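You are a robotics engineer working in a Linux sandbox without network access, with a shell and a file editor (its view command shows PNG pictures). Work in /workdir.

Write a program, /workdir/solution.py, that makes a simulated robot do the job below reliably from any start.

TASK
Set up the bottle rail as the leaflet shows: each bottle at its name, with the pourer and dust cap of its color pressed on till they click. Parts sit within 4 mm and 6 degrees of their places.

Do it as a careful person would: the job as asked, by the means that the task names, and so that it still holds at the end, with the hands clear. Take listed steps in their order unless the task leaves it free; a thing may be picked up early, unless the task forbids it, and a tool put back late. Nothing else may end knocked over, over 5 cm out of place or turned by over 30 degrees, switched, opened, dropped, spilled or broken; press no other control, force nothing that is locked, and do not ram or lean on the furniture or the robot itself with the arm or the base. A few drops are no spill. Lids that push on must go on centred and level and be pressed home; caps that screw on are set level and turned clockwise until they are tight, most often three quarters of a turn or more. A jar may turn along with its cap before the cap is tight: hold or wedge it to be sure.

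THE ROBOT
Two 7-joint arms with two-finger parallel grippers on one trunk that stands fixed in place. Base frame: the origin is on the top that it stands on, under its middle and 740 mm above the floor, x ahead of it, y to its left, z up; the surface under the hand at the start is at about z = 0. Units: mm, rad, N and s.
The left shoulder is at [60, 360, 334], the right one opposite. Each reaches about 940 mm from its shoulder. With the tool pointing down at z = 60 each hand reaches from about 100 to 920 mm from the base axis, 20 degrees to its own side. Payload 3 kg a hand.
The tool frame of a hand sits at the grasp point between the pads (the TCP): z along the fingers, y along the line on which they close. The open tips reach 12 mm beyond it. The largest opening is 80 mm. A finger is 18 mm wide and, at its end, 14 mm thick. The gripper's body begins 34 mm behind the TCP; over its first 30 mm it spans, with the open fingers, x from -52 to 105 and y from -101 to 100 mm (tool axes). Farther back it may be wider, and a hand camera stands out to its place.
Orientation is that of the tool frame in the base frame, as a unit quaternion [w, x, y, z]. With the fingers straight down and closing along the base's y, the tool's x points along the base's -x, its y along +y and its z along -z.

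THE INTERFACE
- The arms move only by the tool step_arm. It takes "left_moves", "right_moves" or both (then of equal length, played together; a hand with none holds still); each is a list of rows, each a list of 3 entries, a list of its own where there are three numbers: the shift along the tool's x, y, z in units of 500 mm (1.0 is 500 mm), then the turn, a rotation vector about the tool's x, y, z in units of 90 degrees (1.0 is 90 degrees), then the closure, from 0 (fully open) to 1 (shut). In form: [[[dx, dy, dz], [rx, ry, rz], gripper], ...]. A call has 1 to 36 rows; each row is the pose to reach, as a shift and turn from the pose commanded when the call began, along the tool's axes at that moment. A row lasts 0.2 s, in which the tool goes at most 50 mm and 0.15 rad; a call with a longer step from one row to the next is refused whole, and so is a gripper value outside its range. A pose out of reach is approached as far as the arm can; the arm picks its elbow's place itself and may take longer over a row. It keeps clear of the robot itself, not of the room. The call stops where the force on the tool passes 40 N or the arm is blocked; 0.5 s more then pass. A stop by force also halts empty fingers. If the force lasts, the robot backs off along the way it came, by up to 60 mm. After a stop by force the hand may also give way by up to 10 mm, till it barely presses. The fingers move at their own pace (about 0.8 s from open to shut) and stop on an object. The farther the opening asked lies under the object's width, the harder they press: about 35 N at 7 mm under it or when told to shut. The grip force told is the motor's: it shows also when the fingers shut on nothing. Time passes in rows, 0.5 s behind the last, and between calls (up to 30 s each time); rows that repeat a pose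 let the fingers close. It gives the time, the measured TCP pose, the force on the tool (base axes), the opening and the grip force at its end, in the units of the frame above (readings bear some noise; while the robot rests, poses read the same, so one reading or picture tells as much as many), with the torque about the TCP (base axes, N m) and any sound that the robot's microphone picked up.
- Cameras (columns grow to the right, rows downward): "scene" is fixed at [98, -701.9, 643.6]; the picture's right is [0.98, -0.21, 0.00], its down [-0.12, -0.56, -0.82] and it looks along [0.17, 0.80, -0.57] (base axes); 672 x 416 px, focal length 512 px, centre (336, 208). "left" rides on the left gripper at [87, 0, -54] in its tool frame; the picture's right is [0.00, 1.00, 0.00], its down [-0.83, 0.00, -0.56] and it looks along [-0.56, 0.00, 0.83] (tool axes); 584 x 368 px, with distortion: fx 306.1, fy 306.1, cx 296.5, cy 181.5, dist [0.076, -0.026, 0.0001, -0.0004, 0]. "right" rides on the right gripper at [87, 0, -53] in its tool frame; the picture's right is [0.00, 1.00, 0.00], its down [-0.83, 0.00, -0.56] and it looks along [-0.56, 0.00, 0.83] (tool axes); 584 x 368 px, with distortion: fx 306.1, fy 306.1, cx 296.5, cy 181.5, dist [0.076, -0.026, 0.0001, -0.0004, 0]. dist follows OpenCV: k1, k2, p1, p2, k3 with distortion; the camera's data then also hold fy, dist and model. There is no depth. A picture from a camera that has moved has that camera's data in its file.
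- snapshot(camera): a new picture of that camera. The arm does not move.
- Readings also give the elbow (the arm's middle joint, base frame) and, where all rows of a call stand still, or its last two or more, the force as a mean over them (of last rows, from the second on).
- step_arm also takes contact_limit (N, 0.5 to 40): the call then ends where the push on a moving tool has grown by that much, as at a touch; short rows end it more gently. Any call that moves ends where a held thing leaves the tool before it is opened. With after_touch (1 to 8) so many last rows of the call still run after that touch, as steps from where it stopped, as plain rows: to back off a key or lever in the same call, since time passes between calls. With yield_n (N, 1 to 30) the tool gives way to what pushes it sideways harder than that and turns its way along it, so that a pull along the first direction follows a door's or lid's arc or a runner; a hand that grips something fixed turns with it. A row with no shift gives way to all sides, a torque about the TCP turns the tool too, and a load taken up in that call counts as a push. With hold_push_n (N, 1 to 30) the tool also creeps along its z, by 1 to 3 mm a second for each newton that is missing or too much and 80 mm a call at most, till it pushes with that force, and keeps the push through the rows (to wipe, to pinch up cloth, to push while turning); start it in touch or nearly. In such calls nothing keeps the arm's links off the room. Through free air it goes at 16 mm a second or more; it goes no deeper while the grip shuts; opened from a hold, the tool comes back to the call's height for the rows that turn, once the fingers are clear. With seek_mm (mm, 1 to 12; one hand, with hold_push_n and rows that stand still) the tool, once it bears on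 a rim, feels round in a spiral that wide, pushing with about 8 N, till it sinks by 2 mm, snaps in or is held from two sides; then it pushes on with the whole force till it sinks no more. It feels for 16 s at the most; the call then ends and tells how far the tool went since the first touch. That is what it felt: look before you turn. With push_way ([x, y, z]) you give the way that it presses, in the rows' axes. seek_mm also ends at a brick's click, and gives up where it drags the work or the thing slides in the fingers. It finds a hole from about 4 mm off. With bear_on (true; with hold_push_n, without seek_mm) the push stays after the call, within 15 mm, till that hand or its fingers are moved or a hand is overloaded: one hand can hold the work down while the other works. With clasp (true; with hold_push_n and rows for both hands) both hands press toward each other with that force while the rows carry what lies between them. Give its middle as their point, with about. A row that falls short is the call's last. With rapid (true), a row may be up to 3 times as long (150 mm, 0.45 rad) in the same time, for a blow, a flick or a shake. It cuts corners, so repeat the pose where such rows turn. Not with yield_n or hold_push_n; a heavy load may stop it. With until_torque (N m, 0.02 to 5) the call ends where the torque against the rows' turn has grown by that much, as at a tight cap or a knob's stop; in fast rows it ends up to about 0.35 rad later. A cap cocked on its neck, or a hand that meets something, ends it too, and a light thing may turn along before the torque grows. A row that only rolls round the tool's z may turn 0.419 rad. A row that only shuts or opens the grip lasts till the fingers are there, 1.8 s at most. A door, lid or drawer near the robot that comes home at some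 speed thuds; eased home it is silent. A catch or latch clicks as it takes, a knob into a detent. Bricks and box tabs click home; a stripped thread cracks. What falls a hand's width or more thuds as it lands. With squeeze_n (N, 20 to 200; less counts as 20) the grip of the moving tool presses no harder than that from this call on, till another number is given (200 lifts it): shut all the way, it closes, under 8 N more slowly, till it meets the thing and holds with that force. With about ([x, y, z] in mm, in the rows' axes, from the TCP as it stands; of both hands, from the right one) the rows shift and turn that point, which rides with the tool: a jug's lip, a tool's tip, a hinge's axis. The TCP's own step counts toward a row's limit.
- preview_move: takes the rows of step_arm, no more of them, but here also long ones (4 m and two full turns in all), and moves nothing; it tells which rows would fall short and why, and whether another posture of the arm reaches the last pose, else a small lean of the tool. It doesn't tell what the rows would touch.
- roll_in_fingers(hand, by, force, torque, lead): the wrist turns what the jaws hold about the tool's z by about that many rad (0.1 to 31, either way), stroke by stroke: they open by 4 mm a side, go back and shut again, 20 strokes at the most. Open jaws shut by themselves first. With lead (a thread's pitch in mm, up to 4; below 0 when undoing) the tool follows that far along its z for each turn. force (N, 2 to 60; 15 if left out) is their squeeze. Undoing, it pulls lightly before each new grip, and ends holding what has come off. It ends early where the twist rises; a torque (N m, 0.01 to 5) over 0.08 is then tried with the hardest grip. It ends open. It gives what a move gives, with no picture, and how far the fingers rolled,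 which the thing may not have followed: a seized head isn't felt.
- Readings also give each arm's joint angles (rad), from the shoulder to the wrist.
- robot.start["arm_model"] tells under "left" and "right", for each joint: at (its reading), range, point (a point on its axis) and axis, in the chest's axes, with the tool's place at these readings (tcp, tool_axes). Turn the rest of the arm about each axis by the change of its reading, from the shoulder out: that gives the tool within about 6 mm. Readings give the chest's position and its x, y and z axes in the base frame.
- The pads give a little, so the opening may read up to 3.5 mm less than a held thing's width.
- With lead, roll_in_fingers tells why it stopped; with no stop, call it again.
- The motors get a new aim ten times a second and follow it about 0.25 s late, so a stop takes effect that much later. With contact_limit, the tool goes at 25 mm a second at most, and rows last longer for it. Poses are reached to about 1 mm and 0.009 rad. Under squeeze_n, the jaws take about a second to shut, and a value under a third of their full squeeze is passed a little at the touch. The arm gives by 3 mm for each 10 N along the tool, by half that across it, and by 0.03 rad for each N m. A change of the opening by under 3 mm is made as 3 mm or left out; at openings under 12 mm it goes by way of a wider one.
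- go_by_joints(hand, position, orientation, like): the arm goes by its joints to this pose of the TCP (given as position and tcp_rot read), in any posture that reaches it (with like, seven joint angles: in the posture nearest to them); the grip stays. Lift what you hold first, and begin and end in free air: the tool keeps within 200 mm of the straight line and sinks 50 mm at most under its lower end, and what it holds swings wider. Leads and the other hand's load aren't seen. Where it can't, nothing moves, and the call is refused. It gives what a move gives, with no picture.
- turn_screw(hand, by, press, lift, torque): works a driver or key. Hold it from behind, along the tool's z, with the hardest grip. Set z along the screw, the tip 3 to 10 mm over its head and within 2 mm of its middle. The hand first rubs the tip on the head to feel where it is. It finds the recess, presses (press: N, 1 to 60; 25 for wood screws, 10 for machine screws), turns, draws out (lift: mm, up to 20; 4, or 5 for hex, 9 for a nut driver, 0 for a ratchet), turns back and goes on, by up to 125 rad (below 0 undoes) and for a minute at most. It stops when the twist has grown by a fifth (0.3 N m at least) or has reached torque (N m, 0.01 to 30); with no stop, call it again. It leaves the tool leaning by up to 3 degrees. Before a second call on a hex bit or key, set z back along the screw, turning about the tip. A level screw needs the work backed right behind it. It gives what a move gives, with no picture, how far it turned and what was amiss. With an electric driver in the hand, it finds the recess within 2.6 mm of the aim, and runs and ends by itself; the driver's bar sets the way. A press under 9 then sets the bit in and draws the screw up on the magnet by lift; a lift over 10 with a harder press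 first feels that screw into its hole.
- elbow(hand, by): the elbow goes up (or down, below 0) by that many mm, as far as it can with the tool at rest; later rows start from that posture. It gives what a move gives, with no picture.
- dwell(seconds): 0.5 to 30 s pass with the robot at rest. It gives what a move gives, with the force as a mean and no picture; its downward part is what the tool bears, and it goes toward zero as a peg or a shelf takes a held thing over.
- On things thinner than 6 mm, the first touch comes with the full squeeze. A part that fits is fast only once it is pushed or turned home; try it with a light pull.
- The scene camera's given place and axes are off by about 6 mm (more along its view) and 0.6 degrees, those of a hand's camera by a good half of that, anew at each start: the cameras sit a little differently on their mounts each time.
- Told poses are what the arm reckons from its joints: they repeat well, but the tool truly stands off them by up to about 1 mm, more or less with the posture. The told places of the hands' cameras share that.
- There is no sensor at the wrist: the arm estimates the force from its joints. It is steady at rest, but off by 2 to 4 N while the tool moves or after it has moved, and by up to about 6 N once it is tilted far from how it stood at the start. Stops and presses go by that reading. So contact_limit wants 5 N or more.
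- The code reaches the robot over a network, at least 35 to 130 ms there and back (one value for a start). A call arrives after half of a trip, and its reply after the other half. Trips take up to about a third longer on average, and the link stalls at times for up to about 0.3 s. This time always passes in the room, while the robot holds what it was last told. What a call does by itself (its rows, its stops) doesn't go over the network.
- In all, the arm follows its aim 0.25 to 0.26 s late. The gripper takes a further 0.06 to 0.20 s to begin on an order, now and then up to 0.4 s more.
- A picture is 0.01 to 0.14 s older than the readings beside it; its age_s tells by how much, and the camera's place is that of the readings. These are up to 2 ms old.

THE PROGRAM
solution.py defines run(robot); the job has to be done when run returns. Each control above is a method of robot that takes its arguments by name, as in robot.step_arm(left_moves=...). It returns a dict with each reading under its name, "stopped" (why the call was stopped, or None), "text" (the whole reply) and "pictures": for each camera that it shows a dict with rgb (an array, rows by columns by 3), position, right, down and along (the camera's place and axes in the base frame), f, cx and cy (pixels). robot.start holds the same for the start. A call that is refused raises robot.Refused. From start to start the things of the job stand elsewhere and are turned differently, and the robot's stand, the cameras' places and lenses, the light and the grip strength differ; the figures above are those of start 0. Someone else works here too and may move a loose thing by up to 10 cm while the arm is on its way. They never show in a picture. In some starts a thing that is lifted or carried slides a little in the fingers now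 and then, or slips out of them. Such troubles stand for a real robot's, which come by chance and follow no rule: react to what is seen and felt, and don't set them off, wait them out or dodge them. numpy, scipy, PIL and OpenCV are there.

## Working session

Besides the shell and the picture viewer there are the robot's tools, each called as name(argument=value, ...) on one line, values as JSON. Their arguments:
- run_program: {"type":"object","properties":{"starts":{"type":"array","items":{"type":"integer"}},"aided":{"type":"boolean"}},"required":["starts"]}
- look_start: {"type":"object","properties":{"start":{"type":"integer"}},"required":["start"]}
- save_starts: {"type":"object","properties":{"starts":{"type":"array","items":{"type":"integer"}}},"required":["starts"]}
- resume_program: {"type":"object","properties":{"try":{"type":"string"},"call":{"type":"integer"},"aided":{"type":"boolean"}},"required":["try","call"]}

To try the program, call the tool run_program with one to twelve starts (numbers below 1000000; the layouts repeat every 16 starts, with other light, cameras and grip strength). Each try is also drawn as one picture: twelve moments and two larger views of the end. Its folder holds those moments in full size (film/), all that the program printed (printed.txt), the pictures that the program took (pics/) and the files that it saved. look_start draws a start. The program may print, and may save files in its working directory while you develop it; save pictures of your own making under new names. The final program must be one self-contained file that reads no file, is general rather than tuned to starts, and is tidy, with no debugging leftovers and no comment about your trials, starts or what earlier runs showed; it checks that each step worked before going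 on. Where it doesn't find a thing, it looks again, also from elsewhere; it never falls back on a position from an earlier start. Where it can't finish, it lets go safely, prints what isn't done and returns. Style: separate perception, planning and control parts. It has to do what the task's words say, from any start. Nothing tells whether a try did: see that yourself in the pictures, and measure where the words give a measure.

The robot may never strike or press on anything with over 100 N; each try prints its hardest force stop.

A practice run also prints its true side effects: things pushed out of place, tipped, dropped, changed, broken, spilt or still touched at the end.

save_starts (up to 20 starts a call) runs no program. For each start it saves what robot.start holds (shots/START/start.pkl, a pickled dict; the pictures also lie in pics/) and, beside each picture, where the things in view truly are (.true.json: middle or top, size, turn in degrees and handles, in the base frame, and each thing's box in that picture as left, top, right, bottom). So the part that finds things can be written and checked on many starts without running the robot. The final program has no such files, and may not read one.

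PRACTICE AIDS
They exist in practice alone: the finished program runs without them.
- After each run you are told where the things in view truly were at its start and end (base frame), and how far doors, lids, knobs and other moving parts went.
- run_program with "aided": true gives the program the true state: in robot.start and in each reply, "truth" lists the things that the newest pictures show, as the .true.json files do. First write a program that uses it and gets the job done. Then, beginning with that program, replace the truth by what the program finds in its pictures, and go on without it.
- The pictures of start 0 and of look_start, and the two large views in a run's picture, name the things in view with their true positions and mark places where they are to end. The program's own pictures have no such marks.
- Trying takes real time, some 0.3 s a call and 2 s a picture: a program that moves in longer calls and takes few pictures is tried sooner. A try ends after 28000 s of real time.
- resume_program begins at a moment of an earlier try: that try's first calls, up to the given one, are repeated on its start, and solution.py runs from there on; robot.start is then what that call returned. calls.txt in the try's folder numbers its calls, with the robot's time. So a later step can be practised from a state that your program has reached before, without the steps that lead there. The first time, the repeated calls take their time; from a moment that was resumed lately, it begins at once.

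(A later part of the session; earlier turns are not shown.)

```bash
cd /workdir && cat tmp/dev.py tmp/ed.py tmp/sum.sh tmp/show.sh tmp/t_onseat.py tmp/t_rand.py; ls; ls runs 2>/dev/null | tail
```

```text
# ---- development logging only
import pickle, time as _time, traceback
np.set_printoptions(suppress=True, linewidth=200)
_BN={'blue':'light rum','yellow':'gold rum','red':'dark rum','green':'lime juice'}
_D=dict(f=None,truth={},log=[],link=None,pic=None,t=0,n=0)
def _w(*a): print('%3d %4.0f'%(_D['n'],_D['t']),*a,file=_D['f'],flush=True)
def _tn(p): return 'small %s bottle'%_BN[p.colour] if p.kind=='bottle' else p.colour+(' pourer' if p.kind=='pourer' else ' dust cap')
def _err(p,axes=None):
    t=_D['truth'].get(_tn(p))
    if not t: return ''
    e=p.point(p.shape.length/2)-t['centre']
    w=unit((p.middle-_D['pic'].camera.position)*[1,1,0]); e=np.array([e@w,e@np.cross(UP,w),e[2]])
    return 'err(depth,lat,z) %s tilt %.0f/%.0f'%(e.round(1),np.degrees(np.arccos(np.clip(p.axis[2],-1,1))),t['tilt'])+(' yaw %.0f/%.0f'%(np.degrees(p.azimuth),t['yaw']) if p.kind=='cap' and not p.standing else '')
_call=Link.call
def _logged_call(self,control,**kw):
    h=kw.get('hand') or kw.get('camera') or ('left' if 'left_moves' in kw else 'right'); q0=np.array(self.readings[h+'_joint angles']); t0=self.readings['time_s']
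    try: r=_call(self,control,**kw)
    except Mishap as m: _w('  REFUSED',control,h,m,kw.get('position'),kw.get('like'),q0); raise
    _D['n']+=1; R=self.readings; _D['t']=R['time_s']; q=np.array(R[h+'_joint angles'])
    if control=='snapshot':
        old=_D['truth']; new={t['name']:t for t in r.get('truth',[])}
        _D['truth']=new; _D.setdefault('all',{})
        for n,t in new.items():
            o=_D['all'].get(n)
            if o and np.linalg.norm(np.subtract(o['centre'],t['centre']))>3 and not any(a.held and _tn(a.held)==n for a in _D['job'].arms.values()): _w('  (truth moved)',n,o['centre'],'->',t['centre'],t['tilt'])
            _D['all'][n]=t
    x=(' STOP '+r['stopped'][:150] if r.get('stopped') else '')+(' HEARD '+str(r['heard']) if r.get('heard') else '')+(' OUT-OF-REACH' if 'out of reach' in r['text'] else '')
    if control=='go_by_joints': _w('  gj',h[0],np.round(kw['position']),'dq %.2f dt %.1f off %.2f'%(np.abs(q-q0).max(),R['time_s']-t0,np.abs(q-kw['like']).max()),q.round(2),x)
    if control=='step_arm': _w('  st',h[0],len(kw[h+'_moves']),kw.get('contact_limit',''),R[h+'_position'],'F',R[h+'_contact_force'],'w',R[h+'_gripper_width'],R[h+'_grasp_force'],q.round(2),x)
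    return r
Link.call=_logged_call
_look=Arm.look
def _logged_look(self):
    p=_look(self); q=copy.copy(p); q.__dict__.pop('maps',None); q.rgb=q.rgb.astype(np.uint8)
    P=lambda a:(a.position,a.rotation); T=lambda a:(a.kind,a.colour,P(a.pose),a.score); sc=_D['job'].scene
    _D['log'].append(dict(n=_D['n'],hand=self.hand,by=[f.name for f in traceback.extract_stack()[-4:-1]],rgb=q.rgb,camera=P(p.camera),tool=P(p.tool),opening=p.opening,joints=self.joints,focal=p.focal,centre=p.centre,dist=p.distortion,truth=_D['truth'],held=self.held and T(self.held),parts=[T(a) for a in sc.parts.values()],fix={k:getattr(sc,k) and P(getattr(sc,k)) for k in ('rail','block','leaflet')},plates=sc.plates,seated=set(_D['job'].seated)))
    _D['pic']=p; return p
Arm.look=_logged_look
def _wrap(name,show):
    f=globals()[name]
    def g(*a,**k):
        r=f(*a,**k); _w(name,show(r,*a)); return r
    globals()[name]=g
_wrap('find_parts',lambda r,pics,*a:''.join('\n            %s %.2f %s'%(n,p.score,_err(p)) for n,p in r.items()))
_wrap('measure_held',lambda r,pic,h:'%s %.2f shift %s turn %.1f %s'%(r.name,r.score,(r.pose.position-h.pose.position).round(1),np.degrees(angle_between(r.axis,h.axis)),_err(r.at(pic.tool.carry(r.pose)))))
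_wrap('measure_seated',lambda r,pic,p:'%s %.2f shift %s %s'%(r.name,r.score,(r.pose.position-p.pose.position).round(1),_err(r)))
_wrap('measure_rail',lambda r,pics,p:'%.2f n%d shift %s true %s got %s'%(r.support,r.points,(r.pose.position-p.position).round(1),(_D['truth'].get('bottle rail') or {}).get('centre'),r.pose.position.round(1)))
_wrap('find_fixture',lambda r,pics,n:'%s %.2f %s'%(n,r.support,r.pose.position.round(1)))
_wrap('calibrate_mount',lambda r,*a:'%.2f %s'%(r[1],r[0].position.round(1)))
_wrap('plan_move_aside',lambda r,*a:r and r.middle.round())
_choose=Job.choose
def _logged_choose(self,parts):
    t=_time.process_time(); r=_choose(self,parts)
    if r: a,p,v,s=r; _w('\n==== choose',a.hand,p.name,p.middle.round(),'aside' if s else '','az %.0f lean %.0f h %d open %.0f cost %.1f cpu %.0f'%(np.degrees(v.grasp.azimuth),np.degrees(v.grasp.lean),v.grasp.height,v.opening,v.cost,_time.process_time()-t))
    return r
Job.choose=_logged_choose
_hold=Arm.take_hold
def _logged_hold(self,part): _w('take_hold %.2f'%part.score,_err(part)); return _hold(self,part)
Arm.take_hold=_logged_hold
_push=Job.push_home
def _logged_push(self,arm,visit,goal): _w('push_home goal',goal.position.round(1),'slant %.0f'%np.degrees(angle_between(goal.rotation[:,2],-UP))); return _push(self,arm,visit,goal)
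Job.push_home=_logged_push
def _mishap_init(self,*a): Exception.__init__(self,*a); _w('MISHAP',*a)
Mishap.__init__=_mishap_init
_init=Job.__init__
def _job_init(self,robot): _D['job']=self; _init(self,robot)
Job.__init__=_job_init
_run=run
def run(robot):
    _D['f']=open('dev.txt','w'); t=_time.time()
    try: _run(robot)
    finally:
        pickle.dump(_D['log'],open('looks.pkl','wb')); _w('real %.0f cpu %.0f'%(_time.time()-t,_time.process_time()))
def sub(f,a,b):
    s=open('/workdir/src/'+f).read(); assert s.count(a)==1,(f,s.count(a),a); open('/workdir/src/'+f,'w').write(s.replace(a,b))
#!/bin/bash
# sum.sh runs... : mishaps and moved things per run
for r in "$@"; do echo "## $r: $(tail -1 /workdir/runs/$r/dev.txt)"; grep -E "MISHAP|REFUSED|aside|thud|OUT-OF" /workdir/runs/$r/dev.txt | grep -v "a move was refused: it found no way there; nothing moved$" | sed -E 's/ \[[- 0-9.]{30,}\] ?/ /; s/a move was refused: it found no way there; nothing moved//' | cut -c1-130; done
#!/bin/bash
# show.sh run from to : dev log without joint angles and neighbour lists
awk -v a=$2 -v b=$3 '{n=$1+0; if ($1 ~ /^[0-9]+$/) c=n; if (c>=a && c<=b) print}' /workdir/runs/$1/dev.txt | grep -v '^            ' | sed -E 's/ \[[- 0-9.]{30,}\] ?/ /; s/stopped in row/row/; s/\((left|right) hand\): //; s/the force on the tool changed by as much as was asked.*/limit/' | cut -c1-${4:-170}
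from lib import *
import glob
rows=[]
def loose(p,part): return fit_part([p], part, np.eye(3), [2, 2, 5, 0.05, 0.05, 1e-4], reaches_for(p, part, 10))
for r in sorted(glob.glob('/workdir/runs/02[24]_*/looks.pkl')):
    for p in looks(r.split('/')[-2]).values():
        if 'rail_views' not in p.by or not p.scene.plates: continue
        for kind,c in PARTS:
            if kind!='bottle' and '%s %s'%(c,BELOW[kind]) not in p.seated: continue
            part=Part(kind,c,ORIGIN); part=part.at(Pose(p.scene.seat(part),np.eye(3)))
            a,b=measure_seated([p],part),loose(p,part)
            rows.append((kind,part.name in p.seated,a.score,b.score,np.linalg.norm(b.middle-part.middle)))
        p.__dict__.pop('maps',None)
for kind in SHAPES:
    for there in (True,False):
        A=np.array([r[2:] for r in rows if r[0]==kind and r[1]==there])
        if len(A): print(kind,there,len(A),'tight',np.percentile(A[:,0],[0,5,50,95,100]).round(2),'loose',np.percentile(A[:,1],[0,5,50,95,100]).round(2),'moved',np.percentile(A[:,2],[50,100]).round(1))
import t_plan
from t_plan import *
base_scene=t_plan.scene
def flat(p): return p[:,:2]
def random_scene(seed):
    rng=np.random.default_rng(seed); b=base_scene(seed%16); taken=[flat(stand[stand[:,2]<160])]
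    def free(pts,gap): return cKDTree(np.concatenate(taken)).query(flat(pts))[0].min()>gap and pts[:,0].max()<745 and pts[:,1].max()<700
    def fill(size): return lattice(np.linspace(-.5,.5,30),np.linspace(-.5,.5,14),[0])*size
    sc=Scene(plates=list(COLOURS))
    for name,size,s,a in (('leaflet',LEAFLET_SIZE,25,.12),('rail',RAIL_SIZE,30,.5),('block',BLOCK_SIZE,30,.2)):
        o=getattr(b,name)
        for k in range(1000):
            f=max(1-k/500,0); P=Pose(o.position+f*np.r_[rng.normal(0,s,2),0],o.rotation@turn_z(f*rng.normal(0,a)))
            if free(P.to_base(fill(size)),20): break
        setattr(sc,name,P); taken.append(flat(P.to_base(fill(size))))
    for p in b.parts.values():
        if p.kind=='pourer' and p.standing: sc.parts[p.name]=p.at(sc.block.carry(b.block.relative(p.pose))); continue
        for k in range(3000):
            m=p.middle+np.r_[rng.normal(0,40+k/30,2),0]; q=resting(p.kind,p.colour,m,rng.uniform(-np.pi,np.pi),np.arcsin(p.axis[2].clip(-1,1)))
            if 85<m[0]<625 and -400<m[1]<610 and free(q.surface(),25): break
        sc.parts[p.name]=q; taken.append(flat(q.surface()))
    return sc
t_plan.scene=random_scene
if __name__=='__main__':
    for n in range(int(sys.argv[1]),int(sys.argv[2])):
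        try: print(job(n),flush=True)
        except Exception as e:
            import traceback; print(n,'CRASH',traceback.format_exc(),flush=True)
build.sh
pics
runs
shots
solution.py
src
src_v1
src_v2
src_v3
src_v4
start0
tmp
025_start71
025_start72
025_start73
025_start74
025_start75
025_start76
025_start77
026_start74
026_start76
held
```

```bash
cd /workdir && grep -h "truth moved" runs/*/dev.txt | sed -E 's/^ *[0-9]+ +[0-9]+ +\(truth moved\) //; s/ \[.*//' | sort | uniq -c | sort -rn; grep -H "truth moved" runs/*/dev.txt | grep -E "rail|block|leaflet|drying" | head; echo; grep -h "measure_rail" runs/02[2-6]*/dev.txt | awk '{print $4,$5}' | sed 's/n//' | sort -k2 -n | awk '{printf "%s/%s ",$1,$2}'; cat tmp/lib.py | head -60
```

```text
     28 yellow dust cap
     26 yellow pourer
     26 red dust cap
     26 blue dust cap
     24 small lime juice bottle
     24 small gold rum bottle
     23 small light rum bottle
     22 small dark rum bottle
     22 red pourer
     22 green dust cap
     22 blue pourer
     21 green pourer

0.00/0 0.00/0 0.00/0 0.00/0 0.00/0 0.00/0 0.00/0 0.00/0 0.00/0 0.00/0 0.00/0 0.00/0 0.00/0 0.00/0 0.00/0 0.00/0 0.00/0 0.00/0 0.00/0 0.00/0 0.00/0 0.00/0 0.00/0 0.00/0 0.00/0 0.00/0 0.00/0 0.00/0 0.00/0 0.00/0 0.00/0 0.97/7 0.99/7 0.99/7 0.99/7 1.00/7 0.99/8 0.99/8 0.99/11 0.98/13 0.93/16 0.90/20 0.93/20 0.96/20 0.98/22 0.83/24 0.96/25 0.95/26 0.98/26 0.86/29 0.98/32 0.94/33 0.97/33 0.97/33 0.97/33 0.98/33 0.89/34 0.94/34 0.85/36 0.98/38 0.96/39 0.80/44 0.91/44 0.46/45 0.72/52 0.97/57 0.84/58 0.95/58 0.97/59 0.92/65 0.91/66 0.86/68 0.96/69 0.83/76 0.71/77 0.87/78 0.87/80 0.96/83 0.86/84 0.93/90 0.91/91 0.94/91 0.84/92 0.89/103 0.97/104 0.90/112 0.91/113 0.87/114 0.90/117 0.89/118 0.86/119 0.90/127 0.83/128 0.92/128 0.91/131 0.90/142 0.79/146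 0.83/146 0.88/149 0.92/151 0.86/160 0.84/161 0.91/168 0.92/172 0.87/174 0.80/188 0.84/204 0.88/222 0.89/225 0.83/230 0.87/236 0.88/239 0.84/249 0.82/250 0.73/256 0.76/256 0.78/256 0.79/256 0.79/256 0.79/256 0.80/256 0.80/256 0.82/256 0.86/256 0.86/256 0.87/256 0.87/256 0.87/256 0.88/256 0.89/256 0.89/256 0.92/256 0.93/256 0.95/256 0.85/262 0.82/278 0.79/281 0.83/291 0.84/316 0.85/342 0.78/358 0.86/395 import sys,os; sys.path.insert(0,'/workdir/tmp')
from data import *; from base import q2R
from mont import mont
for f in ('p1_common.py','see1.py','see2.py','see3.py','see4.py','kin.py','obst.py','plan.py','ctl.py','job.py'):
    if os.path.exists('/workdir/src/'+f): exec(compile(open('/workdir/src/'+f).read(),'/workdir/src/'+f,'exec'))
np.set_printoptions(suppress=True,linewidth=200)
def told(p): 
    R=np.array([p['right'],p['down'],p['along']]).T; u,_,v=np.linalg.svd(R); return Pose(np.array(p['position'],float),u@v)
def tcp(o,h): return Pose(np.array(o[h+'_position']),q2R(o[h+'_tcp_rot']))
def calibrated(L,start=None,verbose=False):
    """list of pictures with .tag .hand .truth"""
    o0=start or L[-1][2]; out=[]; M={}
    for h in ('left','right'):
        p=o0['pictures'][h]; t=tcp(o0,h).relative(told(p)); m,s=calibrate_mount(Picture(p,t,ORIGIN,o0[h+'_gripper_width'])); M[h]=(t,m)
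        if verbose: print(h,np.round(m.position,1),round(s,2),end=' ')
    for tag,h,o in L:
        if h not in M: continue
        t,m=M[h]; p=o['pictures'][h]; tool=tcp(o,h); pic=Picture(p,tool.carry(m),tool,o.get(h+'_gripper_width',80)); pic.tag,pic.hand,pic.truth=tag,h,{x['name']:x for x in o.get('truth',[])}; out.append(pic)
    return out
def draw(pic,pose,edges,z=4,box=None,im=None):
    if im is None: im=cv2.resize(np.clip(pic.rgb,0,255).astype(np.uint8)[...,::-1],None,fx=z,fy=z,interpolation=cv2.INTER_CUBIC)
    for e in edges:
        for u in pic.project(pose.to_base(e.points)): cv2.circle(im,tuple(np.round((u+.5)*z-.5).astype(int).tolist()),1,(255,0,255),-1)
    return im if box is None else im[max(0,box[1])*z:box[3]*z,max(0,box[0])*z:box[2]*z]
def ortho(pic,o,ex,ey,xr,yr,res,step=5):
    from cam import grid
    X,Y=np.meshgrid(np.arange(xr[0],xr[1],res),np.arange(yr[1],yr[0],-res)); uv=pic.project(np.array(o)+X[...,None]*ex+Y[...,None]*ey).astype(np.float32)
    return grid(cv2.remap(np.clip(pic.rgb,0,255).astype(np.uint8)[...,::-1],uv[...,0],uv[...,1],cv2.INTER_CUBIC),xr,yr,res,step)
BN={'blue':'light rum','yellow':'gold rum','red':'dark rum','green':'lime juice'}
def tname(kind,c): return 'small %s bottle'%BN[c] if kind=='bottle' else c+(' pourer' if kind=='pourer' else ' dust cap')
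def perr(p,t):
    c=p.point(p.shape.length/2); yaw=np.degrees(np.arctan2(p.axis[1],p.axis[0])); tilt=np.degrees(np.arccos(p.axis[2]))
    return c-t['centre'],tilt-t['tilt'],((yaw-t['yaw']+180)%360-180 if p.kind=='cap' and t['tilt']>45 else 0)
def looks(run):
    out={}
    for e in pickle.load(open('/workdir/runs/%s/looks.pkl'%run,'rb')):
        p=Picture(dict(rgb=e['rgb'],f=e['focal'][0],fy=e['focal'][1],cx=e['centre'][0],cy=e['centre'][1],dist=e['dist']),Pose(*e['camera']),Pose(*e['tool']),e['opening'])
        P=lambda a:a and Part(a[0],a[1],Pose(*a[2]),a[3])
        p.n,p.hand,p.by,p.truth,p.held,p.seated,p.run=e['n'],e['hand'],e['by'],e['truth'],P(e['held']),e['seated'],run
        p.scene=Scene(plates=e['plates'],parts={P(a).name:P(a) for a in e['parts']},**{k:v and Pose(*v) for k,v in e['fix'].items()}); out[p.n]=p
    return out
def snapto(part,pic):
    """the part moved to its true centre"""
    t=pic.truth[tname(part.kind,part.colour)]; return part.at(part.pose.shifted(np.array(t['centre'])-part.point(part.shape.length/2)))
def overlay(pic,parts,z=2,pads=True):
    im=draw(pic,ORIGIN,[],z)
    if pads: im=draw(pic,pic.tool,pad_outline(pic.opening),z,im=im)
    for p in parts: im=draw(pic,p.pose,part_outline(p,pic),z,im=im)
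    cv2.putText(im,'%s %s'%(pic.run[:3],pic.n),(5,25),0,.8,(255,255,255),2); return im
def held_looks(kind=None):
    out=[]
    for e in pickle.load(open('/workdir/runs/held/looks.pkl','rb')):
        if kind and e['held'][0]!=kind: continue
        p=Picture(dict(rgb=e['rgb'],f=e['focal'][0],fy=e['focal'][1],cx=e['centre'][0],cy=e['centre'][1],dist=e['dist']),Pose(*e['camera']),Pose(*e['tool']),e['opening'])
        P=lambda a:a and Part(a[0],a[1],Pose(*a[2]),a[3])
        p.n,p.hand,p.by,p.truth,p.held,p.seated,p.run=e['n'],e['hand'],e['by'],e['truth'],P(e['held']),e['seated'],e['run']
        p.scene=Scene(plates=e['plates'],parts={P(a).name:P(a) for a in e['parts']},**{k:v and Pose(*v) for k,v in e['fix'].items()}); out.append(p)
    return out
def crop(p,parts=(),z=3,box=(226,175,366,315),text=''):
    im=draw(p,ORIGIN,[],z)
```

```bash
cd /workdir && cat runs/025_start71/printed.txt; head -c 1500 runs/025_start71/calls.txt; echo; grep -n "contact_limit" runs/025_start71/calls.txt | tail -30 | cut -c1-260
```

```text
The blue bottle is in place.
The red bottle is in place.
The green bottle is in place.
The yellow bottle is in place.
The blue pourer is in place.
The green pourer is in place.
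The red pourer is in place.
The yellow pourer is in place.
Trying again: the yellow cap has moved.
The yellow cap is in place.
The blue cap is in place.
Trying again: the green cap has not stayed in its seat.
Trying again: the green cap is nowhere to be seen.
Trying again: the green cap is nowhere to be seen.
The red cap is in place.
Not done: green cap.
1 1.8 s step_arm
2 3.6 s step_arm
3 8.2 s go_by_joints
4 9.7 s go_by_joints
5 10.8 s dwell
6 10.8 s snapshot
7 13.2 s go_by_joints
8 14.2 s dwell
9 14.3 s snapshot
10 16.3 s go_by_joints
11 17.4 s dwell
12 17.5 s snapshot
13 21.1 s go_by_joints
14 24.4 s go_by_joints
15 25.4 s dwell
16 25.5 s snapshot
17 26.8 s go_by_joints
18 27.9 s dwell
19 28.0 s snapshot
20 29.7 s go_by_joints
21 30.8 s dwell
22 30.8 s snapshot
23 51.2 s go_by_joints
24 56.1 s go_by_joints
25 57.1 s dwell
26 57.2 s snapshot
27 68.7 s go_by_joints
28 69.9 s step_arm
29 70.7 s step_arm
30 71.8 s dwell
31 71.8 s snapshot
32 73.5 s step_arm
33 74.6 s dwell
34 74.7 s snapshot
35 75.5 s step_arm
36 77.3 s step_arm
37 79.0 s step_arm
38 81.2 s step_arm
39 85.0 s go_by_joints
40 86.9 s go_by_joints
41 88.0 s dwell
42 88.1 s snapshot
43 90.1 s step_arm
44 91.2 s dwell
45 91.3 s snapshot
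46 93.4 s step_arm
47 94.5 s dwell
48 94.6 s snapshot
49 96.5 s step_arm
50 99.7 s step_arm
51 100.6 s step_arm
52 101.8 s step_arm
53 102.9 s dwell
54 102.9 s snapshot
55 104.4 s step_arm
56 114.7 s go_by_joints
57 115.5 s step_arm
58 116.6 s dwell
59 116.7 s snapshot
60 118.1 s step_arm
61 119.2 s dwell
62 119.3 s snapshot
63 120.2 s step_arm
64 121.9 s step_arm
65 123.1 s step_arm
66 124.7 s step_arm
67 127.2 s go_by_joints
68 128.3 s dwell
69 128.4 s snapshot
70 130.8 s step_arm
71 131.9 s dwell
72 132.0 s snapshot
73 134.4 s step_arm
74 135.5 s dwell
75 135.6 s snapshot
76 137.6 s step_arm
77 140.7 s step_arm
78 142.0 s step_a
```

```bash
cd /workdir && grep -h -E "st [lr] [0-9]+ (18|28)\.0" runs/02[0-6]*/dev.txt | sed -E 's/ \[[- 0-9.]{30,}\] ?/ /; s/stopped in row/row/; s/\((left|right) hand\): //; s/the force on the tool changed by as much as was asked.*HEARD/limit HEARD/; s/the force on the tool changed by as much as was asked.*/limit/' | awk '{k=$6 " " (($0 ~ /snap/)?"snap":"-") " " (($0 ~ /STOP/)?"stop":"through") " " (($0 ~ /w (8|9|10|11|12|13)\./)?"narrow":"wide"); c[k]++} END{for(k in c) print c[k],k}' | sort -rn
```

```text
66 18.0 snap stop wide
14 18.0 snap stop narrow
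9 18.0 snap through narrow
7 18.0 snap through wide
```

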